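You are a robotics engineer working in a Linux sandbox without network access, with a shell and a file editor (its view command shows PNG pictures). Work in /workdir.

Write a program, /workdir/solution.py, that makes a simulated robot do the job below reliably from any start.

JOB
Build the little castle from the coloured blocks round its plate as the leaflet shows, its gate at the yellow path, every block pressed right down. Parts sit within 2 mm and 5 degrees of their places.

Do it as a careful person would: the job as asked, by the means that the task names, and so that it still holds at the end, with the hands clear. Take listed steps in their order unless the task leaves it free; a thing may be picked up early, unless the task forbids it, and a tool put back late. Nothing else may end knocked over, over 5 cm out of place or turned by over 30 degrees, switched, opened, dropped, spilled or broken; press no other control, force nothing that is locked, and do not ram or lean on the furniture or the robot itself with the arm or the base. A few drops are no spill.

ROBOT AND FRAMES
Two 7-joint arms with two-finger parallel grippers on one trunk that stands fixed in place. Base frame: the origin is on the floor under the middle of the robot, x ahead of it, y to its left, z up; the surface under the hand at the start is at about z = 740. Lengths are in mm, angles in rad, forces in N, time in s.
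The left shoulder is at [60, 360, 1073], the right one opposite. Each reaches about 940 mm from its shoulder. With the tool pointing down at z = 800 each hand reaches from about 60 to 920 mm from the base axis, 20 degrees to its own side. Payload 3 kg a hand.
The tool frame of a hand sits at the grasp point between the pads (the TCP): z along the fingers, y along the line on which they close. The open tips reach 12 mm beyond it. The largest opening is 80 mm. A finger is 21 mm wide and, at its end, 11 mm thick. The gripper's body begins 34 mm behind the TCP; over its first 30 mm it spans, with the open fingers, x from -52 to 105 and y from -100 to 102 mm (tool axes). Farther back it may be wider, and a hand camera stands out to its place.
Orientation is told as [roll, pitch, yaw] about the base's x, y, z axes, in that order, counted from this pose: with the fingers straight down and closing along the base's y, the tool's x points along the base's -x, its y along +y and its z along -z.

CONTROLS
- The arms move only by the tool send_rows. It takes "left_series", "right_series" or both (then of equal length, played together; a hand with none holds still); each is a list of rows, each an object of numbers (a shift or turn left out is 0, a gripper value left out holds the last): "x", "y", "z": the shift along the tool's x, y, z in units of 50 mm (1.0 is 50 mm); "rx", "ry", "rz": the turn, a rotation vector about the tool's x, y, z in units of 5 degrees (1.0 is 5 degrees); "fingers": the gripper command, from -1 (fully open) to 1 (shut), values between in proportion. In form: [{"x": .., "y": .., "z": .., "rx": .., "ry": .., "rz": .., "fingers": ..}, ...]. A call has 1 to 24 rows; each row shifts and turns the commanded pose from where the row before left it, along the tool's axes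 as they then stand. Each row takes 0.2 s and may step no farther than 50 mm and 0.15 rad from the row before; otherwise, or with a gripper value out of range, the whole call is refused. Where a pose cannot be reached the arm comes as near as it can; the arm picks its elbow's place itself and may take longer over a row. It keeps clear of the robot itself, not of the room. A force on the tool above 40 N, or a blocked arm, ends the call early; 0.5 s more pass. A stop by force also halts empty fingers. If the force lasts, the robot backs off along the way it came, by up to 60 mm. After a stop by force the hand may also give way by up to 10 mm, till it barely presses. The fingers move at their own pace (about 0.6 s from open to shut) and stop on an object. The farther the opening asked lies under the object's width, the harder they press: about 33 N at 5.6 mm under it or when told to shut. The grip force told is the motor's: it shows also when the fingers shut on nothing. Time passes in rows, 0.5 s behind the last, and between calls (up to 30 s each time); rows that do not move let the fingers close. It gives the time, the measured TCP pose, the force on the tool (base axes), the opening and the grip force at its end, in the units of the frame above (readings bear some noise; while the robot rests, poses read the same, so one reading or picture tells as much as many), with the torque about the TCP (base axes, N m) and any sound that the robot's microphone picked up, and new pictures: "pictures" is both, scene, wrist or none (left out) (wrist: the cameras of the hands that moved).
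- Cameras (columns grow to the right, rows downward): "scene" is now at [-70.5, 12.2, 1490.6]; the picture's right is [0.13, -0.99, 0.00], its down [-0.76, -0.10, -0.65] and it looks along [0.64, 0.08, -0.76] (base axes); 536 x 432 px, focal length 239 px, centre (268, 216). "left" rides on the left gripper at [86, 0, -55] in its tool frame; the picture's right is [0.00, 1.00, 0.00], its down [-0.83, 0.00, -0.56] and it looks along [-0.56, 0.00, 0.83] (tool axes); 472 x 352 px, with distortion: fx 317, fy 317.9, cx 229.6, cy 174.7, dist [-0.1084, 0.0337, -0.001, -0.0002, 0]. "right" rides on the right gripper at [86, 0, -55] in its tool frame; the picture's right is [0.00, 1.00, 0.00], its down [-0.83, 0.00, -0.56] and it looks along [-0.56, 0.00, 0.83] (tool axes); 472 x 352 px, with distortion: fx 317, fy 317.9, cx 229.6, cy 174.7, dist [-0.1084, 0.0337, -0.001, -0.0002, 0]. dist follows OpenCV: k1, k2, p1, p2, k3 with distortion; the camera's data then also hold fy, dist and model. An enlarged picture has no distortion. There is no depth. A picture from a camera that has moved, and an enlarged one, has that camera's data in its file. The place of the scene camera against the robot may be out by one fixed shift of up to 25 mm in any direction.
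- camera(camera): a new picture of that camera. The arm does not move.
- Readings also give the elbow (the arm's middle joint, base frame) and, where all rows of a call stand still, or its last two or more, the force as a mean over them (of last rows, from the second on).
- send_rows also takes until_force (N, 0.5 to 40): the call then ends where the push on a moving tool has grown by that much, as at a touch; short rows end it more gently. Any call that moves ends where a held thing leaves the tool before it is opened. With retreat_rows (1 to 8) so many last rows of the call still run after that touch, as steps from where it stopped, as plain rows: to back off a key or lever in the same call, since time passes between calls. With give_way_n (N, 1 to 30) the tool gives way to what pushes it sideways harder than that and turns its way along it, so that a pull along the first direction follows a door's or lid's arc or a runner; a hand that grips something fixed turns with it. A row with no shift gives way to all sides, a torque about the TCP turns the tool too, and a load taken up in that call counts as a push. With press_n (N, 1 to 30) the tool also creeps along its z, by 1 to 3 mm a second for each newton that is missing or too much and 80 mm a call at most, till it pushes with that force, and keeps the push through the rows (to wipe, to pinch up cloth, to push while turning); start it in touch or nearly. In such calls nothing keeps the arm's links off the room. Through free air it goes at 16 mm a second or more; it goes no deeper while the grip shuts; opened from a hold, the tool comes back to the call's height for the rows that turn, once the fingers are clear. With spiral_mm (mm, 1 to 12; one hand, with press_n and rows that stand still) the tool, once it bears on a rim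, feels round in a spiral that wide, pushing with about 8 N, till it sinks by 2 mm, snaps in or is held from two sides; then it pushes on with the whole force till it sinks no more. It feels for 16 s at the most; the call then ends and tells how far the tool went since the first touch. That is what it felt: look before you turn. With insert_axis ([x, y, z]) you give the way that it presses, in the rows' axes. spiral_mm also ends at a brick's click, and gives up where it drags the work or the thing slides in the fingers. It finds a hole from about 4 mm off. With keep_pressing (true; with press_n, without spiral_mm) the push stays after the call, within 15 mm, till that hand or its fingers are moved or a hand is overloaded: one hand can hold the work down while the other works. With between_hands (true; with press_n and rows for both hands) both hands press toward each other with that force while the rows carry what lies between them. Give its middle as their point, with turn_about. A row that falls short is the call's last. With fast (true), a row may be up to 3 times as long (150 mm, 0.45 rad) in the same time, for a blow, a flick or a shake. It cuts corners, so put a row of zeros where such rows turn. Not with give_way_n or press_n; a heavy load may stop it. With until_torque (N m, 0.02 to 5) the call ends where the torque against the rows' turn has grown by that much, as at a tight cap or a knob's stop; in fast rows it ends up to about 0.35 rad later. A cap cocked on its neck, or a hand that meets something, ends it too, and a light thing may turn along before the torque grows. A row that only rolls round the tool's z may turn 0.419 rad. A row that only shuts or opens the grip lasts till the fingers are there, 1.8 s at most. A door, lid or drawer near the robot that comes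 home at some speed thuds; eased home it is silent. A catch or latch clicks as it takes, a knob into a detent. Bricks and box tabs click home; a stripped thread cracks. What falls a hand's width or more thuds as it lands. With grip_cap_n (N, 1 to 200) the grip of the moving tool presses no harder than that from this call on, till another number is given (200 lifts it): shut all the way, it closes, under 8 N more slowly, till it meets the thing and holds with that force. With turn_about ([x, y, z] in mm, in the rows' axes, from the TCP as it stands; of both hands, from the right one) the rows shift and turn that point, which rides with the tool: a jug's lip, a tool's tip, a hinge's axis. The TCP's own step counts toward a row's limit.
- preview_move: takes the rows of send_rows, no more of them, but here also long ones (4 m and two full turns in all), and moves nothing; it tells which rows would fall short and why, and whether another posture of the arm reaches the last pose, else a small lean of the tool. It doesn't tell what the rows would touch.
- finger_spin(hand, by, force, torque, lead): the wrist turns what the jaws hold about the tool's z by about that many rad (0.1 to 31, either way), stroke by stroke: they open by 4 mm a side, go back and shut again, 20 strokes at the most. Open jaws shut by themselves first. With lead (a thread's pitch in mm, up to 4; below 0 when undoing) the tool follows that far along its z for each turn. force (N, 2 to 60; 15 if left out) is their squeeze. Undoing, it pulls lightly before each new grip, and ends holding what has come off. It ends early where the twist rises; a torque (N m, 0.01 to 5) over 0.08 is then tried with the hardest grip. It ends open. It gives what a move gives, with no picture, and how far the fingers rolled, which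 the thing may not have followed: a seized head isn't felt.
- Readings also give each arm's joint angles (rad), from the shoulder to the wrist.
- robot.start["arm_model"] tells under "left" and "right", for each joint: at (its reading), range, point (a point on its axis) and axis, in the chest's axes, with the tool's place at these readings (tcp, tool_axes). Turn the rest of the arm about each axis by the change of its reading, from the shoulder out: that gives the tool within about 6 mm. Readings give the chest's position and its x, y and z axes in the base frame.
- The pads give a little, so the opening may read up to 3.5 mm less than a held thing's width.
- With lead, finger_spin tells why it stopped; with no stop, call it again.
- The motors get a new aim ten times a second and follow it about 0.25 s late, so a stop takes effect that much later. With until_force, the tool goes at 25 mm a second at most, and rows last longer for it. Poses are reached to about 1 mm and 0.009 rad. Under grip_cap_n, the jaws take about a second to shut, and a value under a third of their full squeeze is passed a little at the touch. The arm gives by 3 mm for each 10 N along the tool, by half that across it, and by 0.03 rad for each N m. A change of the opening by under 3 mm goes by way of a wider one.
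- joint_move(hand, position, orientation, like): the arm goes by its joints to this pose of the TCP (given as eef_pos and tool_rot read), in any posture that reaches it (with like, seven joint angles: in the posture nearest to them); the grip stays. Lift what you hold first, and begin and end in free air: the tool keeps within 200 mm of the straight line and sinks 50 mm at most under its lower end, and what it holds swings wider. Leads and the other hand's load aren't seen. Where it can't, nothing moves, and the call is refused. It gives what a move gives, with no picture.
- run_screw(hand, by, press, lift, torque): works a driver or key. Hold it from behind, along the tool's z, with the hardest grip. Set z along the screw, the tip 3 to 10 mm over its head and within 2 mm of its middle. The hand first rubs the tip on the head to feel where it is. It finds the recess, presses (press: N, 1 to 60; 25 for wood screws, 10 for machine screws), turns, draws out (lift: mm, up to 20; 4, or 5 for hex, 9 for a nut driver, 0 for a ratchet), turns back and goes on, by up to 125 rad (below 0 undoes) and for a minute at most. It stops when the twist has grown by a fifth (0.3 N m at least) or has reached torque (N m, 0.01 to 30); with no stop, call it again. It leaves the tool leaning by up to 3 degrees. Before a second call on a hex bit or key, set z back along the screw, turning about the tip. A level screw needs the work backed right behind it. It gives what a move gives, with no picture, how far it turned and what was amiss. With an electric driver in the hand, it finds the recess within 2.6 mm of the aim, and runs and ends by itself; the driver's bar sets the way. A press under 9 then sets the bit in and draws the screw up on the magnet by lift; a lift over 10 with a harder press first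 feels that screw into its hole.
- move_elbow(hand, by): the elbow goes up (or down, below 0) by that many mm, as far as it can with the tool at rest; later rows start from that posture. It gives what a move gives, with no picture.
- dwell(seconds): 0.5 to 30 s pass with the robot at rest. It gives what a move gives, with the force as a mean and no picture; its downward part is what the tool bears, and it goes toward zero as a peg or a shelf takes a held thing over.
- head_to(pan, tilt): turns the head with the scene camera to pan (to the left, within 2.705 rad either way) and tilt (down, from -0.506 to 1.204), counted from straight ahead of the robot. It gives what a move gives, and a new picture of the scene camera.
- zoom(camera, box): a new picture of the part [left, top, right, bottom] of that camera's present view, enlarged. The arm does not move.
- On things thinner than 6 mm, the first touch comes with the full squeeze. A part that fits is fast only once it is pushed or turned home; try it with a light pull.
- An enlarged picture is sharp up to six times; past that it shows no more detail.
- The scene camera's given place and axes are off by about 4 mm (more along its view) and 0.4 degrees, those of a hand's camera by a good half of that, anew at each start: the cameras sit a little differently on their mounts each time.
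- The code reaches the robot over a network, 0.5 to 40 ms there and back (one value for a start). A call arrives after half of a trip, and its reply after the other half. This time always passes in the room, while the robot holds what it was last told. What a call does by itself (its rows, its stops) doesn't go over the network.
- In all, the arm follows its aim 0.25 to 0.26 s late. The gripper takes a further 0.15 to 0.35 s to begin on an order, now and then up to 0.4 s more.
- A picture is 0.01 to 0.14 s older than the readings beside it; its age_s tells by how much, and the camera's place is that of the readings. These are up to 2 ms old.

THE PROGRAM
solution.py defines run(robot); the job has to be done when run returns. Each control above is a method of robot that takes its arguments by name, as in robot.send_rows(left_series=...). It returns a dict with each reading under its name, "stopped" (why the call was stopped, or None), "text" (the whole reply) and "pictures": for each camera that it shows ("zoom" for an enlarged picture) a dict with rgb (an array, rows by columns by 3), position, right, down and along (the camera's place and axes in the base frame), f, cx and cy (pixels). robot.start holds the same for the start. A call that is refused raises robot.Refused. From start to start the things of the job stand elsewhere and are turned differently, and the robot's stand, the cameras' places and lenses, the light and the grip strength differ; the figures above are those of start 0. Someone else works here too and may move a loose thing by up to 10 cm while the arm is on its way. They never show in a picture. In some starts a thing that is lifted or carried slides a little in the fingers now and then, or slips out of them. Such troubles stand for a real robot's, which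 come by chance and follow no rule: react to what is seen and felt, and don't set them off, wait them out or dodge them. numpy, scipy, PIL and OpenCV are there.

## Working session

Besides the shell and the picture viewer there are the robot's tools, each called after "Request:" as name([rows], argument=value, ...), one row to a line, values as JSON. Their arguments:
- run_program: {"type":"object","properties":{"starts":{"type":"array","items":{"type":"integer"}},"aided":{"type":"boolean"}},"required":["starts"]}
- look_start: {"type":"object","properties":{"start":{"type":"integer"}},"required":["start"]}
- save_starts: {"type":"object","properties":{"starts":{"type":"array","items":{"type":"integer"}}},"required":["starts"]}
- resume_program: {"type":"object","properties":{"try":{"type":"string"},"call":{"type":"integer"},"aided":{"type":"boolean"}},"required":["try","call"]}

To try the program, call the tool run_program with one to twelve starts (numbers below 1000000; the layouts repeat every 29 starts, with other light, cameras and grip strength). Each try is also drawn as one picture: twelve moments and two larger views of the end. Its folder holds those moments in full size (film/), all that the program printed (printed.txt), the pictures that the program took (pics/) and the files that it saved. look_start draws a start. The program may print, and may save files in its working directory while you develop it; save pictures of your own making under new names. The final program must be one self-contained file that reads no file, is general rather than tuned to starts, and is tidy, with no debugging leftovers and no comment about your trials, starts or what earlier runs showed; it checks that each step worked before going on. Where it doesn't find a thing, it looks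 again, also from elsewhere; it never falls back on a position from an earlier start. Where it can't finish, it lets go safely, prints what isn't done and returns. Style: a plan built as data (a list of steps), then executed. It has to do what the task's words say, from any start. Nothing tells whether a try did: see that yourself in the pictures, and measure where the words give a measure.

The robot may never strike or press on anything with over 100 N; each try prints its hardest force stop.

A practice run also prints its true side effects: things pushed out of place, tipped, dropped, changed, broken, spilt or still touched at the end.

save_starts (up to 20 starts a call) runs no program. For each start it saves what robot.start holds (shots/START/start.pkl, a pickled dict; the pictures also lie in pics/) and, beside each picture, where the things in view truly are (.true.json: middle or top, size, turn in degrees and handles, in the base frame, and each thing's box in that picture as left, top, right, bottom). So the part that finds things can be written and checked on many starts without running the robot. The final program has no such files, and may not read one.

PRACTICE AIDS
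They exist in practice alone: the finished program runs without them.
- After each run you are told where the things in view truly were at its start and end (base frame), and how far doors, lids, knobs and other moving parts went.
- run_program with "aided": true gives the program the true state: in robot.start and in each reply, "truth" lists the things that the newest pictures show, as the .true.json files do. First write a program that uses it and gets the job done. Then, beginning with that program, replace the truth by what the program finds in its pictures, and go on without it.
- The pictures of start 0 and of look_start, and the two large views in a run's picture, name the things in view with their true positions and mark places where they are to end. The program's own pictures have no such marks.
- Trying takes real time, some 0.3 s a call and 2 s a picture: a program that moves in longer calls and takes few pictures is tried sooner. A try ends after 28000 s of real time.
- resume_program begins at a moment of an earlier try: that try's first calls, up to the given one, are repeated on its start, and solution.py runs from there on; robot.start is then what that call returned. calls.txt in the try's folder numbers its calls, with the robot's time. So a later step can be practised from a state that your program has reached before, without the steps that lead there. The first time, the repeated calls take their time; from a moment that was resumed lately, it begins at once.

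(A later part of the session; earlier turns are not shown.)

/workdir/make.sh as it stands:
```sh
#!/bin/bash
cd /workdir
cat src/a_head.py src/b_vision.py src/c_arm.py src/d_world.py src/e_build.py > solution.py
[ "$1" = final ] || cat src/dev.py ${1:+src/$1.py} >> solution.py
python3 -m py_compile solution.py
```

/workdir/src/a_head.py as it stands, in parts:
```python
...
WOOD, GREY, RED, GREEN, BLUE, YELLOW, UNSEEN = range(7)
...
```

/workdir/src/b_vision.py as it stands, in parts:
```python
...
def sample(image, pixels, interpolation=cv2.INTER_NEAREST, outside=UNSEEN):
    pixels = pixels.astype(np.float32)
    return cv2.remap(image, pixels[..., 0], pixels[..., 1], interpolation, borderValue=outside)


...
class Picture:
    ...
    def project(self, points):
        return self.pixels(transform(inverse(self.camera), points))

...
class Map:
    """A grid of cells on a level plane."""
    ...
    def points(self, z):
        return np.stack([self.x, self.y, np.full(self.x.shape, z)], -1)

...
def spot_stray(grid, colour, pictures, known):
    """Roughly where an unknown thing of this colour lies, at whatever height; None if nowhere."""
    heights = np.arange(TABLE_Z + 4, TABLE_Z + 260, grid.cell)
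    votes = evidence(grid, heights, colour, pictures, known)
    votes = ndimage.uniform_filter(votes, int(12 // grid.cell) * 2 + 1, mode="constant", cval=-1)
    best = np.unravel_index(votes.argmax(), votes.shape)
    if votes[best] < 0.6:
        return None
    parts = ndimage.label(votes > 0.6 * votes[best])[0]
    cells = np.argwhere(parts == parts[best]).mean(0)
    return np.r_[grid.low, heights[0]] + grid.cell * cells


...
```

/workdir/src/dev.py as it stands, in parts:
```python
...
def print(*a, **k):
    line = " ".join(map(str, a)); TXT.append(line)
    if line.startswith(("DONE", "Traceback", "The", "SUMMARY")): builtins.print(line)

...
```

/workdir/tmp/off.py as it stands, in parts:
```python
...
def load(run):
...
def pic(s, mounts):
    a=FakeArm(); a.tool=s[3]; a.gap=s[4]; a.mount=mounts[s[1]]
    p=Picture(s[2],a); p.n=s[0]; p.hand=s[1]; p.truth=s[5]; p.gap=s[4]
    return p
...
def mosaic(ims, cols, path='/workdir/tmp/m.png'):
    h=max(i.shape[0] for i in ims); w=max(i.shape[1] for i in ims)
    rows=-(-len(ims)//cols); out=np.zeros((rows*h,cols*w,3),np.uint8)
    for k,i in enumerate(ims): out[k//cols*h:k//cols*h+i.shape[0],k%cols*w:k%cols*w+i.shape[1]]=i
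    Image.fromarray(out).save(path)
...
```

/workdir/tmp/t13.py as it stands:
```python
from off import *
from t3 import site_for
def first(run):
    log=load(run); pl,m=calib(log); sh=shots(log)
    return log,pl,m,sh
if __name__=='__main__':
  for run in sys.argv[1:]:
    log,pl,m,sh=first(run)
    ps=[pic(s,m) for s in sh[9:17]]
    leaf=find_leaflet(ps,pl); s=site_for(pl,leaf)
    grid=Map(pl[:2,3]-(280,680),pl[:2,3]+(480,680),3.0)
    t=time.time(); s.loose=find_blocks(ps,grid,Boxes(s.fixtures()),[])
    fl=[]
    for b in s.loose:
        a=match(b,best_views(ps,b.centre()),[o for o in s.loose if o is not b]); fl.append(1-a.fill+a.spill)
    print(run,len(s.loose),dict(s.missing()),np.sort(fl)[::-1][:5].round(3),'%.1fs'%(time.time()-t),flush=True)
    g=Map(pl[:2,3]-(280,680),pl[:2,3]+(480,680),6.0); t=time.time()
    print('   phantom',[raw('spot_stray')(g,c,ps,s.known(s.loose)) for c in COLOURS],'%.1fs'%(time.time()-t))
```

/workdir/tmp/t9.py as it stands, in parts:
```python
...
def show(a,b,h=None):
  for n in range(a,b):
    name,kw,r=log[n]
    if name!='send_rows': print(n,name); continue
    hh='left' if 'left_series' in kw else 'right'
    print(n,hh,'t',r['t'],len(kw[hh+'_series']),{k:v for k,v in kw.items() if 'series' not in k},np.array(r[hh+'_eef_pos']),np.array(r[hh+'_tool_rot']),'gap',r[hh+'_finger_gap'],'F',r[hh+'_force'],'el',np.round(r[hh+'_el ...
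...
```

```bash
cd /workdir/tmp; sed -i 's/if votes\[best\] < 0.6:/if votes[best] < 0.8:/' ../src/b_vision.py; cd ..; ./make.sh; cd tmp; export OMP_NUM_THREADS=1 OPENBLAS_NUM_THREADS=1; (timeout 570 python3 plan.py 0,1,2,3,4,5,6,7,8,9 > p1.txt 2>&1 &  timeout 570 python3 plan.py 10,11,12,13,14,16,17,18,19 > p2.txt 2>&1; wait); cat p1.txt p2.txt | cut -c1-900
```

```text
0 [488.3  40. ] [496.  28.] 64s gaps [ 3.   5.1  7.4 11.1] 2:blue2@[141. 113.] lean 0 gap 12 12s | 2:yellow1@[ 120. -136.] lean 7 gap 11 17s | 8:yellow2@[255.  63.] lean 0 gap 7 12s
1 [488.3 -10. ] [492.   0.] 71s gaps [ 2.  11.5 11.5 11.7] 2:yellow2@[157. 159.] lean 0 gap 12 15s | 2:yellow1@[ 121. -118.] lean 0 gap 12 18s
2 [488.3 -60. ] [508. -64.] 29s gaps [3.  3.  3.  6.5] 
3 [ 488.3 -160. ] [ 476. -172.] 65s gaps [ 3.   3.   6.6 11.5] 2:yellow2@[156. 102.] lean 0 gap 12 15s | 2:yellow1@[ 110. -192.] lean 0 gap 12 17s
4 [588.3 -60. ] [592. -76.] 38s gaps [ 6.9  7.2  7.4 11.5] 2:blue2@[138. 137.] lean 0 gap 12 14s | 8:yellow2@[241. 111.] lean 15 gap 7 3s
5 [ 438.3 -160. ] [ 440. -140.] 64s gaps [4.3 5.9 8.9 9.9] 2:yellow2@[ -61. -213.] lean 0 gap 12 11s | 2:yellow2@[146. 107.] lean 0 gap 12 14s | 2:yellow1@[ 101. -167.] lean 0 gap 12 12s
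6 [488.3 -10. ] [508. -12.] 63s gaps [10.4 11.5 11.5 11.9] 2:blue2@[146.  57.] lean 0 gap 12 18s | 2:yellow1@[ 103. -182.] lean 0 gap 12 15s
7 [ 488.3 -160. ] [ 500. -172.] 66s gaps [ 3.   5.5 11.5 11.5] 2:yellow2@[ -57. -212.] lean 0 gap 12 13s | 2:yellow2@[135.  95.] lean 0 gap 12 13s | 2:yellow1@[ 114. -107.] lean 0 gap 12 12s
8 [ 488.3 -160. ] [ 488. -172.] 69s gaps [ 7.4 11.5 11.5 11.8] 2:blue2@[-113.  148.] lean 0 gap 12 14s | 2:blue2@[117. -99.] lean 0 gap 7 17s | 2:yellow1@[-37. 191.] lean 0 gap 12 17s
10 [ 588.3 -110. ] [600. -96.] 44s gaps [ 3.   3.6 10.8 10.9] 2:yellow2@[ -93. -167.] lean 0 gap 12 16s | 2:yellow1@[ 103. -177.] lean 0 gap 12 14s
11 [588.3 -60. ] [608. -52.] 58s gaps [2.9 3.  7.2 7.4] 2:blue2@[ 14. 192.] lean 0 gap 12 13s | 2:yellow1@[  14. -179.] lean 0 gap 12 12s | 4:green1@[232. -52.] lean 8 gap 7 6s | 4:yellow2@[323. 318.] lean 30 gap 3 5s | 8:yellow2@[257.  23.] lean 23 gap 7 4s
12 [588.3 -60. ] [572. -56.] 46s gaps [3.  5.3 5.8 6.9] 2:yellow2@[111. 148.] lean 8 gap 7 13s | 8:yellow2@[271. 291.] lean 23 gap 10 9s
13 [ 488.3 -110. ] [484. -88.] 26s gaps [ 8.  11.5 11.9 11.9] 
14 [ 538.3 -110. ] [ 556. -108.] 43s gaps [ 6.5  7.4 11.5 11.9] 2:yellow1@[ 123. -126.] lean 0 gap 12 12s | 8:yellow2@[256.  65.] lean 23 gap 7 8s
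16 [538.3 -60. ] [544. -56.] 36s gaps [7.5 7.7 8.8 9.4] 8:yellow2@[263. 241.] lean 8 gap 7 12s
17 [588.3 -60. ] [572. -64.] 58s gaps [3.  7.4 7.4 8.4] 2:yellow2@[119. 126.] lean 0 gap 12 13s | 2:blue2@[ 39. 195.] lean 0 gap 7 19s | 8:yellow2@[311. 327.] lean 30 gap 7 4s
18 [438.3 -60. ] [452. -64.] 81s gaps [ 3.   7.8  7.9 10.8] 2:yellow2@[ -93. -174.] lean 8 gap 11 11s | 2:yellow2@[109. 167.] lean 0 gap 11 15s | 2:blue2@[ 26. 197.] lean 0 gap 12 18s | 5:green2@[ -99. -382.] lean 8 gap 11 6s
19 [ 588.3 -110. ] [ 600. -124.] 38s gaps [ 3.3  3.7  4.1 10.1] 2:green1@[  8. 186.] lean 0 gap 12 15s | 8:yellow2@[225.  57.] lean 15 gap 10 4s
```

```bash
cd /workdir; ./make.sh dropper
```

```text
(no output)
```

Request:
run_program(starts=[29,32,37,39,40,47], aided=true)

```text
start 29: the program ran to its end; ended at 696 s after 286 calls; force stops 0; side effects: none; picture: runs/019_start29/film.png
truly, at the start (base frame, mm): three-stud castle block middle [720.0, 294.0, 769.0], turned -69.0 degrees; three-stud castle block middle [706.0, -397.0, 769.0], turned 137.0 degrees; three-stud castle block middle [505.0, -219.0, 769.0], turned -98.0 degrees; three-stud castle block middle [449.0, 474.0, 769.0], turned 31.0 degrees; two-stud castle block middle [443.0, -200.0, 769.0], turned -94.0 degrees; two-stud castle block middle [743.0, 103.0, 769.0], turned -98.0 degrees; one-stud castle block middle [464.0, 248.0, 769.0], turned -79.0 degrees; one-stud castle block middle [702.0, -70.0, 769.0], turned 105.0 degrees; two-stud castle block middle [591.0, 336.0, 769.0], turned -80.0 degrees; two-stud castle block middle [402.0, -301.0, 769.0], turned 46.0 degrees; four-stud castle block middle [729.0, -185.0, 769.0], turned -67.0 degrees; two-stud castle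 block middle [629.0, 153.0, 769.0], turned -93.0 degrees; two-stud castle block middle [629.0, 31.0, 769.0], turned -86.0 degrees; one-stud castle block middle [608.0, -96.0, 769.0], turned -109.0 degrees; one-stud castle block middle [383.0, 314.0, 769.0], turned -134.0 degrees; two-stud castle block middle [672.0, 460.0, 769.0], turned -75.0 degrees
truly, at the end (base frame, mm): three-stud castle block middle [517.0, 156.0, 778.0], turned 0.0 degrees; three-stud castle block middle [674.0, 99.0, 789.0], turned -156.0 degrees; three-stud castle block middle [505.0, -219.0, 769.0], turned -98.0 degrees; three-stud castle block middle [449.0, 474.0, 769.0], turned 31.0 degrees; two-stud castle block middle [443.0, -200.0, 769.0], turned -94.0 degrees; two-stud castle block middle [683.0, 343.0, 769.0], turned 151.0 degrees; one-stud castle block middle [464.0, 248.0, 769.0], turned -79.0 degrees; one-stud castle block middle [702.0, -70.0, 769.0], turned 105.0 degrees; two-stud castle block middle [591.0, 336.0, 769.0], turned -80.0 degrees; two-stud castle block middle [402.0, -301.0, 769.0], turned 46.0 degrees; four-stud castle block middle [729.0, -185.0, 769.0], turned -67.0 degrees; two-stud castle block middle [684.0, 243.0, 769.0], turned 1.0 degrees; two-stud castle block middle [484.0, 362.0, 769.0], turned -120.0 degrees; one-stud castle block middle [605.0, -177.0, 769.0], turned -60.0 degrees; one-stud castle block middle [383.0, 314.0, 769.0], turned -134.0 degrees; two-stud castle block middle [672.0, 460.0, 769.0], turned -75.0 degrees
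The left hand is not at its rest: a pose is out of reach.
SUMMARY mishaps 16, not done 16
DONE calls 286 sim 696 s real 714 s cpu 200 s

start 32: the program ran to its end; ended at 2528 s after 1066 calls; force stops 0; side effects: none; picture: runs/019_start32/film.png
truly, at the start (base frame, mm): three-stud castle block middle [724.0, 76.0, 769.0], turned -157.0 degrees; three-stud castle block middle [634.0, -613.0, 769.0], turned 36.0 degrees; three-stud castle block middle [514.0, -384.0, 769.0], turned -113.0 degrees; three-stud castle block middle [535.0, 257.0, 769.0], turned 37.0 degrees; two-stud castle block middle [438.0, -415.0, 769.0], turned -73.0 degrees; two-stud castle block middle [644.0, -58.0, 769.0], turned -88.0 degrees; one-stud castle block middle [487.0, 11.0, 769.0], turned -62.0 degrees; one-stud castle block middle [615.0, -200.0, 769.0], turned 74.0 degrees; two-stud castle block middle [584.0, 83.0, 769.0], turned -106.0 degrees; two-stud castle block middle [517.0, -487.0, 769.0], turned -58.0 degrees; four-stud castle block middle [663.0, -451.0, 769.0], turned -89.0 degrees; two-stud castle block middle [490.0, 88.0, 769.0], turned -109.0 degrees; two-stud castle block middle [681.0, -168.0, 769.0], turned -89.0 degrees; one-stud castle block middle [598.0, -351.0, 769.0], turned -102.0 degrees; one-stud castle block middle [371.0, 115.0, 769.0], turned -90.0 degrees; two-stud castle block middle [660.0, 193.0, 769.0], turned -116.0 degrees
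truly, at the end (base frame, mm): three-stud castle block middle [517.0, -44.0, 778.0], turned -180.0 degrees; three-stud castle block middle [517.0, -275.0, 778.0], turned 0.0 degrees; three-stud castle block middle [451.0, -242.0, 778.0], turned -90.0 degrees; three-stud castle block middle [451.0, -77.0, 778.0], turned 90.0 degrees; two-stud castle block middle [467.0, -275.0, 818.0], turned 0.0 degrees; two-stud castle block middle [655.0, -51.0, 769.0], turned -149.0 degrees; one-stud castle block middle [550.0, -275.0, 818.0], turned 0.0 degrees; one-stud castle block middle [550.0, -44.0, 818.0], turned 0.0 degrees; two-stud castle block middle [451.0, -94.0, 818.0], turned -90.0 degrees; two-stud castle block middle [451.0, -226.0, 818.0], turned -90.0 degrees; four-stud castle block middle [671.0, -290.0, 769.0], turned -48.0 degrees; two-stud castle block middle [490.0, 88.0, 769.0], turned -109.0 degrees; two-stud castle block middle [472.0, -393.0, 769.0], turned -30.0 degrees; one-stud castle block middle [591.0, -373.0, 769.0], turned 30.0 degrees; one-stud castle block middle [371.0, 115.0, 769.0], turned -90.0 degrees; two-stud castle block middle [467.0, -44.0, 818.0], turned -180.0 degrees
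SUMMARY mishaps 21, not done 7
DONE calls 1066 sim 2526 s real 2405 s cpu 735 s

start 37: the program ran to its end; ended at 1567 s after 690 calls; force stops 0; side effects: none; picture: runs/019_start37/film.png
truly, at the start (base frame, mm): three-stud castle block middle [663.0, 110.0, 769.0], turned -74.0 degrees; three-stud castle block middle [562.0, -650.0, 769.0], turned -42.0 degrees; three-stud castle block middle [515.0, -391.0, 769.0], turned -87.0 degrees; three-stud castle block middle [530.0, 204.0, 769.0], turned 0.0 degrees; two-stud castle block middle [407.0, -346.0, 769.0], turned -110.0 degrees; two-stud castle block middle [693.0, -77.0, 769.0], turned -99.0 degrees; one-stud castle block middle [500.0, 90.0, 769.0], turned -57.0 degrees; one-stud castle block middle [623.0, -166.0, 769.0], turned -82.0 degrees; two-stud castle block middle [575.0, 53.0, 769.0], turned -75.0 degrees; two-stud castle block middle [465.0, -531.0, 769.0], turned -32.0 degrees; four-stud castle block middle [678.0, -438.0, 769.0], turned -75.0 degrees; two-stud castle block middle [375.0, -12.0, 769.0], turned -96.0 degrees; two-stud castle block middle [605.0, -259.0, 769.0], turned -101.0 degrees; one-stud castle block middle [702.0, -290.0, 769.0], turned -87.0 degrees; one-stud castle block middle [451.0, 31.0, 769.0], turned -113.0 degrees; two-stud castle block middle [651.0, 269.0, 769.0], turned -111.0 degrees
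truly, at the end (base frame, mm): three-stud castle block middle [517.0, -44.0, 778.0], turned 0.0 degrees; three-stud castle block middle [517.0, -275.0, 778.0], turned 0.0 degrees; three-stud castle block middle [451.0, -77.0, 778.0], turned -90.0 degrees; three-stud castle block middle [657.0, -92.0, 769.0], turned -77.0 degrees; two-stud castle block middle [407.0, -346.0, 769.0], turned -110.0 degrees; two-stud castle block middle [714.0, -78.0, 769.0], turned -95.0 degrees; one-stud castle block middle [500.0, 90.0, 769.0], turned -57.0 degrees; one-stud castle block middle [623.0, -166.0, 769.0], turned -82.0 degrees; two-stud castle block middle [575.0, 53.0, 769.0], turned -75.0 degrees; two-stud castle block middle [465.0, -531.0, 769.0], turned -32.0 degrees; four-stud castle block middle [678.0, -438.0, 769.0], turned -75.0 degrees; two-stud castle block middle [643.0, 4.0, 769.0], turned -11.0 degrees; two-stud castle block middle [634.0, -251.0, 769.0], turned -120.0 degrees; one-stud castle block middle [702.0, -290.0, 769.0], turned -87.0 degrees; one-stud castle block middle [430.0, 109.0, 769.0], turned -115.0 degrees; two-stud castle block middle [651.0, 269.0, 769.0], turned -111.0 degrees
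SUMMARY mishaps 22, not done 14
DONE calls 690 sim 1566 s real 1646 s cpu 479 s

start 39: the program ran to its end; ended at 1256 s after 423 calls; force stops 0; side effects: none; picture: runs/019_start39/film.png
truly, at the start (base frame, mm): three-stud castle block middle [704.0, 37.0, 769.0], turned -84.0 degrees; three-stud castle block middle [696.0, -569.0, 769.0], turned 99.0 degrees; three-stud castle block middle [629.0, -322.0, 769.0], turned -89.0 degrees; three-stud castle block middle [579.0, 293.0, 769.0], turned 8.0 degrees; two-stud castle block middle [495.0, -277.0, 769.0], turned -27.0 degrees; two-stud castle block middle [806.0, 82.0, 769.0], turned 179.0 degrees; one-stud castle block middle [562.0, 73.0, 769.0], turned -46.0 degrees; one-stud castle block middle [822.0, -275.0, 769.0], turned 85.0 degrees; two-stud castle block middle [679.0, 185.0, 769.0], turned -95.0 degrees; two-stud castle block middle [531.0, -405.0, 769.0], turned 8.0 degrees; four-stud castle block middle [760.0, -246.0, 769.0], turned -80.0 degrees; two-stud castle block middle [603.0, 150.0, 769.0], turned -84.0 degrees; two-stud castle block middle [794.0, -86.0, 769.0], turned -112.0 degrees; one-stud castle block middle [691.0, -287.0, 769.0], turned -98.0 degrees; one-stud castle block middle [499.0, 221.0, 769.0], turned 20.0 degrees; two-stud castle block middle [724.0, 317.0, 769.0], turned -73.0 degrees
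truly, at the end (base frame, mm): three-stud castle block middle [635.0, 94.0, 756.0], turned 20.0 degrees; three-stud castle block middle [617.0, 6.0, 778.0], turned 180.0 degrees; three-stud castle block middle [629.0, -322.0, 769.0], turned -89.0 degrees; three-stud castle block middle [579.0, 293.0, 769.0], turned 8.0 degrees; two-stud castle block middle [534.0, -329.0, 769.0], turned -90.0 degrees; two-stud castle block middle [806.0, 82.0, 769.0], turned 179.0 degrees; one-stud castle block middle [514.0, 131.0, 769.0], turned -31.0 degrees; one-stud castle block middle [822.0, -275.0, 769.0], turned 85.0 degrees; two-stud castle block middle [734.0, 191.0, 769.0], turned -120.0 degrees; two-stud castle block middle [531.0, -405.0, 769.0], turned 8.0 degrees; four-stud castle block middle [760.0, -246.0, 769.0], turned -80.0 degrees; two-stud castle block middle [594.0, 191.0, 769.0], turned -150.0 degrees; two-stud castle block middle [794.0, -86.0, 769.0], turned -112.0 degrees; one-stud castle block middle [735.0, -369.0, 769.0], turned -60.0 degrees; one-stud castle block middle [499.0, 221.0, 769.0], turned 20.0 degrees; two-stud castle block middle [724.0, 317.0, 769.0], turned -73.0 degrees
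SUMMARY mishaps 1, not done 16
DONE calls 423 sim 1256 s real 1584 s cpu 620 s

start 40: the program ran to its end; ended at 1695 s after 784 calls; force stops 0; side effects: none; picture: runs/019_start40/film.png
truly, at the start (base frame, mm): three-stud castle block middle [732.0, 173.0, 769.0], turned -79.0 degrees; three-stud castle block middle [715.0, -502.0, 769.0], turned 78.0 degrees; three-stud castle block middle [748.0, -179.0, 769.0], turned -114.0 degrees; three-stud castle block middle [676.0, 351.0, 769.0], turned 21.0 degrees; two-stud castle block middle [558.0, -316.0, 769.0], turned -70.0 degrees; two-stud castle block middle [845.0, -37.0, 769.0], turned -107.0 degrees; one-stud castle block middle [532.0, 154.0, 769.0], turned -72.0 degrees; one-stud castle block middle [820.0, -112.0, 769.0], turned 23.0 degrees; two-stud castle block middle [652.0, 222.0, 769.0], turned 90.0 degrees; two-stud castle block middle [596.0, -453.0, 769.0], turned -42.0 degrees; four-stud castle block middle [807.0, -313.0, 769.0], turned -117.0 degrees; two-stud castle block middle [602.0, 132.0, 769.0], turned -65.0 degrees; two-stud castle block middle [750.0, -32.0, 769.0], turned -58.0 degrees; one-stud castle block middle [602.0, -240.0, 769.0], turned -114.0 degrees; one-stud castle block middle [528.0, 309.0, 769.0], turned -113.0 degrees; two-stud castle block middle [911.0, 257.0, 769.0], turned -132.0 degrees
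truly, at the end (base frame, mm): three-stud castle block middle [617.0, 55.0, 778.0], turned 0.0 degrees; three-stud castle block middle [617.0, -175.0, 778.0], turned 0.0 degrees; three-stud castle block middle [551.0, -142.0, 778.0], turned -90.0 degrees; three-stud castle block middle [551.0, 23.0, 778.0], turned 90.0 degrees; two-stud castle block middle [765.0, -124.0, 773.0], turned 180.0 degrees; two-stud castle block middle [845.0, -37.0, 769.0], turned -107.0 degrees; one-stud castle block middle [650.0, 55.0, 818.0], turned 0.0 degrees; one-stud castle block middle [650.0, -175.0, 818.0], turned -90.0 degrees; two-stud castle block middle [652.0, 222.0, 769.0], turned 90.0 degrees; two-stud castle block middle [596.0, -453.0, 769.0], turned -42.0 degrees; four-stud castle block middle [807.0, -313.0, 769.0], turned -117.0 degrees; two-stud castle block middle [833.0, 158.0, 769.0], turned -179.0 degrees; two-stud castle block middle [750.0, -32.0, 769.0], turned -58.0 degrees; one-stud castle block middle [654.0, -381.0, 769.0], turned -91.0 degrees; one-stud castle block middle [528.0, 309.0, 769.0], turned -113.0 degrees; two-stud castle block middle [911.0, 257.0, 769.0], turned -132.0 degrees
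SUMMARY mishaps 22, not done 11
DONE calls 784 sim 1693 s real 1646 s cpu 382 s

start 47: the program ran to its end; ended at 1324 s after 575 calls; force stops 0; side effects: none; picture: runs/019_start47/film.png
truly, at the start (base frame, mm): three-stud castle block middle [624.0, 211.0, 769.0], turned -64.0 degrees; three-stud castle block middle [448.0, -500.0, 769.0], turned -31.0 degrees; three-stud castle block middle [450.0, -261.0, 769.0], turned -93.0 degrees; three-stud castle block middle [492.0, 309.0, 769.0], turned 16.0 degrees; two-stud castle block middle [345.0, -234.0, 769.0], turned -3.0 degrees; two-stud castle block middle [547.0, 107.0, 769.0], turned -86.0 degrees; one-stud castle block middle [335.0, 181.0, 769.0], turned -76.0 degrees; one-stud castle block middle [620.0, -145.0, 769.0], turned -97.0 degrees; two-stud castle block middle [512.0, 227.0, 769.0], turned -86.0 degrees; two-stud castle block middle [339.0, -442.0, 769.0], turned -32.0 degrees; four-stud castle block middle [646.0, -268.0, 769.0], turned -112.0 degrees; two-stud castle block middle [464.0, 137.0, 769.0], turned -81.0 degrees; two-stud castle block middle [637.0, -52.0, 769.0], turned -114.0 degrees; one-stud castle block middle [574.0, -256.0, 769.0], turned -89.0 degrees; one-stud castle block middle [346.0, 283.0, 769.0], turned -136.0 degrees; two-stud castle block middle [612.0, 358.0, 769.0], turned -88.0 degrees
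truly, at the end (base frame, mm): three-stud castle block middle [466.0, 56.0, 778.0], turned 0.0 degrees; three-stud castle block middle [467.0, -175.0, 778.0], turned 0.0 degrees; three-stud castle block middle [401.0, -142.0, 778.0], turned -90.0 degrees; three-stud castle block middle [400.0, 23.0, 778.0], turned 90.0 degrees; two-stud castle block middle [356.0, -300.0, 769.0], turned 0.0 degrees; two-stud castle block middle [615.0, 80.0, 769.0], turned -120.0 degrees; one-stud castle block middle [499.0, 56.0, 818.0], turned -90.0 degrees; one-stud castle block middle [620.0, 193.0, 756.0], turned 30.0 degrees; two-stud castle block middle [512.0, 227.0, 769.0], turned -86.0 degrees; two-stud castle block middle [339.0, -442.0, 769.0], turned -32.0 degrees; four-stud castle block middle [646.0, -268.0, 769.0], turned -112.0 degrees; two-stud castle block middle [435.0, 160.0, 769.0], turned -60.0 degrees; two-stud castle block middle [638.0, -51.0, 769.0], turned -113.0 degrees; one-stud castle block middle [574.0, -256.0, 769.0], turned -89.0 degrees; one-stud castle block middle [346.0, 283.0, 769.0], turned -136.0 degrees; two-stud castle block middle [612.0, 358.0, 769.0], turned -88.0 degrees
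SUMMARY mishaps 3, not done 12
DONE calls 575 sim 1324 s real 1492 s cpu 462 s
```

```bash
cd /workdir/runs; cat > /workdir/tmp/show.sh <<'EOF'
#!/bin/bash
# show.sh run [from-pattern] : condensed log
grep -v "^   #[0-9]* t=.*rows {'until\|joint_move\|mount\|^      [a-z]*[0-9] c=.*yaw [-0-9.]*$\|load True shift\|^  !!" /workdir/runs/$1/dev.txt | sed "s/'name': //; s/-stud castle block//; s/'size': \[[^]]*\], //; s/the commanded pose is now the measured one//" | cut -c1-${2:-210}
EOF
chmod +x /workdir/tmp/show.sh; /workdir/tmp/show.sh 019_start29 | sed -n '/DROP/,$p' | head -48; echo ======; /workdir/tmp/show.sh 019_start39 | sed -n '/DROP/,$p' | head -50
```

```text
  #121 DROP blue3 at [577.01 152.76 887.2 ] (plate [ 88.49 112.97 138.14])
Step 2, blue 3-stud block: dropped.
   doubtful: ['blue3 c=[647.9 106.1 769. ] yaw 89.4']
   #142 spot blue 1.4s [646.19 103.86 768.62]
   #155 spot blue 0.5s [649.86 104.14 764.82]
   #155 stray 4.5s 5 views blue3 c=[646.7 102.8 756. ] yaw 108.3 tilt 90 z=[-0.95 -0.31  0.  ] | truth three d=[-0.3  0.8  0. ] dyaw 0.3 tilt 90
#155 survey 24.9s: 16 loose, leaflet [796.67  11.03 742.  ] yaw -1.0
      blue3 c=[646.7 102.8 756. ] yaw 108.3 tilt 90 z=[-0.95 -0.31  0.  ]
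      TRUE ODD {'three', 'centre': [647.0, 102.0, 756.0], 'yaw': -72.0, 'tilt': 90, 'foot_top_z': [740.0, 773.0]}
 #155 rescue 5.8s None
 #156 move 17.8s RELAY left blue2 c=[663.7 183.3 769. ] yaw -0.5 grasp [20.55  0.   35.5 ] lean 0 open 56 -> blue2 c=[683.5 242.2 769. ] yaw 0.0
  #158 confirm blue2 c=[662.5 183.2 769. ] yaw 0.4 moved [-1.2 -0.1  0. ] | truth two-s d=[-0.5  0.2  0. ] dyaw 0.4 tilt 0
  #166 release blue2 c=[683.1 242.3 768.6] yaw 0.0
 #168 rescue 6.1s None
 #169 move 16.3s RELAY left blue2 c=[669.3  15.7 769. ] yaw 48.6 grasp [-20.55   0.    35.5 ] lean 0 open 56 -> blue2 c=[483.5 362.2 769. ] yaw 60.0
  #172 confirm blue2 c=[668.9  16.5 769. ] yaw 48.8 moved [-0.3  0.7  0. ] | truth two-s d=[0.9 0.5 0. ] dyaw -0.2 tilt 0
  #183 release blue2 c=[484.  362.5 768.9] yaw 59.9
 #185 rescue 6.1s None
 #186 move 16.2s RELAY left yellow2 c=[743.3 102.4 769. ] yaw 81.9 grasp [ 0.    0.46 35.47] lean 8 open 80 -> yellow2 c=[683.5 342.2 769. ] yaw -30.0
  #188 confirm yellow2 c=[742.4 102.9 769. ] yaw 81.9 moved [-1.   0.4  0. ] | truth two-s d=[-0.6 -0.1  0. ] dyaw -0.1 tilt 0
  #199 release yellow2 c=[683.5 344.4 769.1] yaw -29.7
 #202 rescue 1.6s left blue3 c=[646.7 102.8 756. ] yaw 108.3 tilt 90 z=[-0.95 -0.31  0.  ] grasp [-34.75  -6.03  29.  ] lean 30 open 80 -> blue3 c=[675.7  97.7 789. ] yaw -150.0 tilt 90 z=[-0.87 -0.5   0.  ]
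  #204 confirm blue3 c=[646.5 102.8 756. ] yaw 108.4 tilt 90 z=[-0.95 -0.32  0.  ] moved [-0.3  0.   0. ] | truth three d=[-0.5  0.8  0. ] dyaw 0.4 tilt 90
   #209 t=534.8 left 4 rows  -> [656.8  68.5 838.2] [-0.008, 0.522, -1.257] F=[ 0.6 -1.1 -0.7] gap 0.1 elbow z 1206 | stopped in row 4 (left hand): the held thing left the tool; 
Step 2, blue 3-stud block: stopped in row 4 (left hand): the held thing left the tool; .
   doubtful: ['blue3 c=[648.7 104.3 769. ] yaw 91.9']
   #228 spot blue 1.3s [649.07 102.14 769.24]
   #240 spot blue 0.4s [652.89 101.27 764.1 ]
   #240 stray 5.3s 5 views blue3 c=[649.6 100.3 756. ] yaw -71.7 tilt 90 z=[-0.95 -0.31  0.  ] | truth three d=[-0.4  0.3  0. ] dyaw 0.3 tilt 90
#240 survey 23.6s: 16 loose, leaflet [797.06  11.15 742.  ] yaw -1.0
      blue3 c=[649.6 100.3 756. ] yaw -71.7 tilt 90 z=[-0.95 -0.31  0.  ]
      TRUE ODD {'three', 'centre': [650.0, 100.0, 756.0], 'yaw': -72.0, 'tilt': 90, 'foot_top_z': [740.0, 773.0]}
 #241 rescue 4.3s left blue3 c=[649.6 100.3 756. ] yaw -71.7 tilt 90 z=[-0.95 -0.31  0.  ] grasp [34.75  6.03 29.  ] lean 30 open 80 -> blue3 c=[675.7  97.7 789. ] yaw 30.0 tilt 90 z=[-0.87 -0.5   0.  ]
  #243 confirm blue3 c=[649.6 100.6 756. ] yaw -71.6 tilt 90 z=[-0.95 -0.32  0.  ] moved [0.  0.3 0. ] | truth three d=[-0.4  0.6  0. ] dyaw 0.4 tilt 90
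  #256 release blue3 c=[676.2  97.  788.5] yaw 14.9 tilt 90 z=[-0.87 -0.5   0.  ]
 #259 rescue 5.5s left blue3 c=[675.7  97.7 789. ] yaw 30.0 tilt 90 z=[-0.87 -0.5   0.  ] grasp [39.18  0.   34.78] lean 52 open 56 -> blue3 c=[683.5 102.2 769. ] yaw -90.0
  #262 confirm blue3 c=[672.7  98.8 789. ] yaw 29.0 tilt 90 z=[-0.87 -0.48  0.  ] moved [-3.   1.1  0. ] | truth three d=[-1.3 -0.2  0. ] dyaw 5.0 tilt 90
   #263 t=669.4 left 3 rows  -> [666.5 100.7 901.3] [-0.011, -0.888, 0.445] F=[ 0.   0.8 -0.4] gap 56.6 elbow z 1180 | 
      text: left hand out of reach, approached as far as the arm can: row 1 (row 1: joint 5, 6 at its end (1 is at the shoulder); short by 7.0 mm and 0.035 rad)
Step 2, blue 3-stud block: a pose is out of reach.
   #264 t=670.6 left 4 rows  -> [666.3 102.2 921.3] [-0.018, -0.895, 0.45] F=[-0.6  0.2 -0.6] gap 56.6 elbow z 1191 | 
      text: left hand out of reach, approached as far as the arm can: row 3 (row 3: joint 5, 6 at its end (1 is at the shoulder); short by 11.0 mm and 0.0 rad)
   #265 t=672.1 left 21 rows  -> [652.2 128.9 934.6] [0.03, -0.794, 0.389] F=[-0.1 -0.2  0. ] gap 80.0 elbow z 1237 | 
      text: left hand out of reach, approached as far as the arm can: row 4 (row 4: joint 5, 6 at its end (1 is at the shoulder); short by 7.0 mm and 0.035 rad)
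Step 2, blue 3-stud block: a pose is out of reach.
   #266 t=673.3 left 4 rows  -> [651.6 130.6 953.7] [0.014, -0.799, 0.393] F=[0.7 0.4 1. ] gap 80.0 elbow z 1244 | 
      text: left hand out of reach, approached as far as the arm can: row 3 (row 3: joint 5, 6 at its end (1 is at the shoulder); short by 12.0 mm and 0.017 rad)
   #267 t=674.6 left 20 rows  -> [646.8 140.5 956.6] [0.024, -0.763, 0.375] F=[ 0.1 -1.3  0.4] gap 80.0 elbow z 1256 | 
======
  #89 DROP blue3 at [621.38  59.3  886.9 ] (plate [ 32.56 169.4  137.83])
   #90 t=238.2 left 4 rows  -> [606.3  -9.5 886.7] [0.0, 0.002, -0.002] F=[ 0.1 -0.3 -0.8] gap 79.6 elbow z 1301 | 
      text: heard: thud
Step 2, blue 3-stud block: dropped.
   doubtful: ['blue3 c=[636.2  92.  769. ] yaw -2.1']
   #109 spot blue 1.3s [638.63  95.32 774.51]
   #121 spot blue 0.3s [635.15  92.16 766.05]
   #121 stray 3.8s 5 views blue3 c=[634.8  94.  756. ] yaw -160.1 tilt 90 z=[-0.34  0.94  0.  ] | truth three d=[-0.2 -0.   0. ] dyaw -0.1 tilt 90
#121 survey 22.9s: 17 loose, leaflet [886.15 -46.4  742.  ] yaw 1.7
      blue3 c=[634.8  94.  756. ] yaw -160.1 tilt 90 z=[-0.34  0.94  0.  ]
      TRUE ODD {'three', 'centre': [635.0, 94.0, 756.0], 'yaw': 20.0, 'tilt': 90, 'foot_top_z': [740.0, 773.0]}
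 #121 rescue 10.2s None
 #124 move 1.2s FINAL right blue3 c=[ 697.5 -569.1  769. ] yaw 99.2 grasp [ 0.  0. 36.] lean 0 open 56 -> blue3 c=[617.5   5.4 778.1] yaw 179.8
  #126 confirm blue3 c=[ 696.8 -568.9  769. ] yaw 99.0 moved [-0.7  0.2  0. ] | truth three d=[0.8 0.1 0. ] dyaw -0.0 tilt 0
  #140 release blue3 c=[617.1   5.3 777.7] yaw 180.0
  #149 tamp [-0.4  0. ]
== #149 t=373 Slot(step=2, colour=4, studs=3, column=7, row=1, course=0, runs='back')
 #149 rescue 11.3s None
 #152 move 19.0s RELAY left green1 c=[560.8  76.6 769. ] yaw 140.7 grasp [ 0.   8.  35.5] lean 0 open 56 -> green1 c=[514.6 130.9 769. ] yaw 150.0
  #155 confirm green1 c=[560.1  76.6 769. ] yaw 139.0 moved [-0.7 -0.1  0. ] | truth one-s d=[ 0.1 -0.4  0. ] dyaw -1.0 tilt 0
  #164 release green1 c=[513.8 131.4 768.1] yaw 149.7
 #166 rescue 9.9s None
 #167 move 13.7s RELAY left green2 c=[679.6 184.9 769. ] yaw 84.9 grasp [ 0.   0.  35.5] lean 0 open 56 -> green2 c=[734.6 190.9 769. ] yaw 60.0
  #169 confirm green2 c=[679.4 185.3 769. ] yaw 85.0 moved [-0.2  0.4  0. ] | truth two-s d=[0.4 0.3 0. ] dyaw -0.0 tilt 0
  #178 release green2 c=[734.3 191.  768.4] yaw 60.2
 #180 rescue 13.7s None
 #181 move 17.0s RELAY left blue2 c=[597.9 177.8 769. ] yaw 118.8 grasp [ 0.   0.  35.5] lean 0 open 56 -> blue2 c=[594.6 190.9 769. ] yaw 30.0
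  #183 confirm blue2 c=[597.3 178.6 769. ] yaw 117.8 moved [-0.6  0.8  0. ] | truth two-s d=[0.3 0.6 0. ] dyaw -0.2 tilt 0
  #192 release blue2 c=[594.9 191.3 768.8] yaw 30.2
 #194 rescue 8.3s None
 #195 move 14.1s RELAY left green2 c=[734.6 190.9 769. ] yaw 60.0 grasp [ 0.   0.  35.5] lean 0 open 56 -> green2 c=[734.6 190.9 769. ] yaw 60.0
  #197 confirm green2 c=[734.8 192.2 769. ] yaw 60.0 moved [0.2 1.3 0. ] | truth two-s d=[0.8 0.2 0. ] dyaw 0.0 tilt 0
  #206 release green2 c=[735.4 190.9 768.3] yaw 59.7
 #208 rescue 12.2s None
 #209 move 15.0s RELAY left green2 c=[734.6 190.9 769. ] yaw 60.0 grasp [ 0.   0.  35.5] lean 0 open 56 -> green2 c=[734.6 190.9 769. ] yaw 60.0
  #211 confirm green2 c=[735.7 191.  769. ] yaw 59.7 moved [1.1 0.1 0. ] | truth two-s d=[0.7 0.  0. ] dyaw -0.3 tilt 0
  #220 release green2 c=[734.6 190.9 768.2] yaw 60.0
 #222 rescue 9.8s None
 #223 move 13.2s RELAY left green2 c=[734.6 190.9 769. ] yaw 60.0 grasp [ 0.   0.  35.5] lean 0 open 56 -> green2 c=[734.6 190.9 769. ] yaw 60.0
  #225 confirm green2 c=[735.  190.9 769. ] yaw 60.0 moved [ 0.4 -0.1  0. ] | truth two-s d=[-0.  -0.1  0. ] dyaw -0.0 tilt 0
  #233 release green2 c=[734.3 191.1 768.1] yaw 60.0
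 #235 rescue 9.6s None
 #236 move 15.3s RELAY left green2 c=[734.6 190.9 769. ] yaw 60.0 grasp [ 0.   0.  35.5] lean 0 open 56 -> green2 c=[734.6 190.9 769. ] yaw 60.0
  #238 confirm green2 c=[734.7 191.2 769. ] yaw 60.0 moved [0.1 0.2 0. ] | truth two-s d=[-0.3  0.2  0. ] dyaw -0.0 tilt 0
  #246 release green2 c=[734.6 190.9 768.1] yaw 60.0
 #248 rescue 10.1s None
 #249 move 21.5s RELAY left green2 c=[734.6 190.9 769. ] yaw 60.0 grasp [ 0.   0.  35.5] lean 0 open 56 -> green2 c=[734.6 190.9 769. ] yaw 60.0
  #251 confirm green2 c=[735.2 191.1 769. ] yaw 59.9 moved [0.5 0.2 0. ] | truth two-s d=[0.2 0.1 0. ] dyaw -0.1 tilt 0
  #259 release green2 c=[734.4 190.9 768.3] yaw 60.0
 #261 rescue 8.8s None
```

```bash
cd /workdir/runs; for s in 32 37 40 47; do echo "====== $s"; /workdir/tmp/show.sh 019_start$s 190 | sed -n '/DROP/,$p' | grep "DROP\|^Step\|stray\|rescue.*->\|RELAY\|rescue.*None\|^==" | sed 's/Slot(step=//; s/ c=\[/[/g' | awk '{k=$0; gsub(/[0-9.# -]/,"",k); if (c[k]++<3) print}' | head -42; done
```

```text
====== 32
  #489 DROP red4 at [ 573.08 -251.78  932.87] (plate [ 84.55 -92.08 183.9 ])
Step 6, red 4-stud block: dropped.
   #522 stray 5.0s 5 views red4[ 671.3 -290.7  768.3] yaw 131.6 tilt 179 z=[ 0.01 -0.   -1.  ] | truth four- d=[ 0.3 -0.7 -0.7] dyaw -0.4 tilt 180
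 #522 rescue 6.5s None
 #523 move 11.0s RELAY right blue2[ 667.9 -340.5  769. ] yaw 132.3 grasp [ 0.   0.  35.5] lean 0 open 80 -> blue2[ 471.6 -393.   769. ] yaw 150.0
 #538 rescue 6.6s None
Step 6, red 4-stud block: the hands can't get at the block.
   #568 stray 5.0s 5 views red4[ 671.3 -290.4  767.5] yaw -48.0 tilt 180 z=[ 0.01  0.01 -1.  ] | truth four- d=[ 0.3 -0.4 -1.5] dyaw -0.0 tilt 180
 #568 rescue 6.1s None
Step 6, red 4-stud block: the hands can't get at the block.
   #599 stray 4.6s 5 views red4[ 671.7 -290.2  767.8] yaw -47.9 tilt 179 z=[ 0.02  0.02 -1.  ] | truth four- d=[ 0.7 -0.2 -1.2] dyaw 0.1 tilt 180
Step 6, red 4-stud block: the hands can't get at the block.
Step 6, red 4-stud block: the block is not where it was.
====== 37
  #195 DROP red3 at [579.21 -69.88 873.09] (plate [ 90.79  90.2  124.05])
Step 3, red 3-stud block: dropped.
== #239 t=534 3, colour=2, studs=3, column=5, row=0, course=0, runs='across')
Step 3, red 3-stud block: the block is not where it was.
Step 3, red 3-stud block: the block is not where it was.
Step 3, red 3-stud block: the block is not where it was.
====== 40
  #327 DROP yellow2 at [ 575.69 -148.06  933.37] (plate [-12.3  -88.14 184.24])
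Step 4, yellow 2-stud block: dropped.
Step 4, yellow 2-stud block: the block is not where it was.
Step 4, yellow 2-stud block: the block is not where it was.
Step 4, yellow 2-stud block: the block is not where it was.
====== 47
  #285 DROP green1 at [495.22  45.81 932.62] (plate [ 56.74 105.75 183.65])
Step 4, green 1-stud block: dropped.
   #319 stray 4.2s 5 views green1[561.8 -84.3 756. ] yaw -125.7 tilt 90 z=[-0.58 -0.81  0.  ] | truth one-s d=[-0.2 -0.3  0. ] dyaw -0.7 tilt 90
 #322 rescue 20.2s left green1[561.8 -84.3 756. ] yaw -125.7 tilt 90 z=[-0.58 -0.81  0.  ] grasp [-7.43  0.   20.91] lean 15 open 40 -> green1[619.3 192.  756. ] yaw -60.0 tilt 90 z=[ 
 #339 rescue 12.3s left green1[619.3 192.  756. ] yaw -60.0 tilt 90 z=[ 0.5  -0.87  0.  ] grasp [-7.52  0.   20.46] lean 8 open 56 -> green1[619.3 192.  756. ] yaw -60.0 tilt 90 z=[ 0.
 #352 rescue 13.6s left green1[619.3 192.  756. ] yaw -60.0 tilt 90 z=[ 0.5  -0.87  0.  ] grasp [-7.52  0.   20.46] lean 8 open 56 -> green1[619.3 192.  756. ] yaw -60.0 tilt 90 z=[ 0.
```

```bash
cd /workdir/tmp; cat > t15.py <<'EOF'
from t13 import *
log=pickle.load(open('/workdir/runs/019_start29/log.pkl','rb'))
for n in range(250,268):
    name,kw,r=log[n]
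    if name=='send_rows': print(n,np.array(r['left_eef_pos']).round(),np.round(r['left_tool_rot'],2),np.array(r['left_joint angles']))
ims=[]
for run in ('019_start29','019_start32','019_start40','019_start47','016_start5','016_start15'):
    log,pl,m,sh=first(run)
    ps=[pic(s,m) for s in sh[9:17]]
    g=Map(pl[:2,3]-(400,900),pl[:2,3]+(600,900),3.0)
    acc=np.zeros(g.x.shape+(3,)); w=np.zeros(g.x.shape)
    for p in ps:
        px=p.project(g.points(740)); ok=sample(p.labels,px)!=UNSEEN
        acc+=sample(p.rgb,px,cv2.INTER_LINEAR)*ok[...,None]; w+=ok
    im=(acc/np.maximum(w,1)[...,None]).astype(np.uint8)[::-1,::-1].copy()
    for k in range(0,600,33): im[-8:,k]=255
    ims.append(im)
mosaic(ims,2)
EOF
python3 t15.py
```

```text
250 [673. 104. 898.] [ 0.   -1.04 -1.05] [-0.78  1.14  1.21  2.18  0.26 -0.19 -1.53]
251 [ 504.  174. 1070.] [ 0.   -0.   -1.04] [-0.8  -0.46  1.1   2.27  0.45  1.13 -1.  ]
253 [672. 103. 898.] [-0.   -1.05 -1.04] [-0.1   0.53  0.46  2.    1.84  0.5  -2.5 ]
255 [672. 102. 873.] [-0.   -1.03 -1.05] [-0.08  0.58  0.44  1.98  1.85  0.49 -2.54]
256 [673. 103. 823.] [-0.   -1.03 -1.05] [-0.06  0.69  0.41  1.93  1.92  0.5  -2.65]
257 [672. 104. 822.] [-0.   -1.03 -1.05] [-0.06  0.69  0.41  1.93  1.92  0.51 -2.66]
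258 [670. 103. 896.] [-0.   -1.03 -1.05] [-0.07  0.52  0.44  2.    1.83  0.49 -2.48]
260 [670.  98. 903.] [ 0.04 -0.77  0.22] [ 0.96  0.83 -0.41  1.49  2.42 -0.53 -1.59]
261 [666. 101. 901.] [-0.01 -0.89  0.44] [ 1.21  1.06 -0.81  1.39  2.86 -0.57 -1.64]
263 [666. 101. 901.] [-0.01 -0.89  0.44] [ 1.21  1.06 -0.81  1.39  2.86 -0.57 -1.64]
264 [666. 102. 921.] [-0.02 -0.9   0.45] [ 1.21  1.01 -0.82  1.41  2.83 -0.58 -1.65]
265 [652. 129. 935.] [ 0.03 -0.79  0.39] [ 1.15  0.86 -0.74  1.51  2.81 -0.57 -1.77]
266 [652. 131. 954.] [ 0.01 -0.8   0.39] [ 1.18  0.83 -0.79  1.53  2.87 -0.57 -1.84]
267 [647. 140. 957.] [ 0.02 -0.76  0.38] [ 1.15  0.78 -0.76  1.56  2.86 -0.57 -1.89]
```

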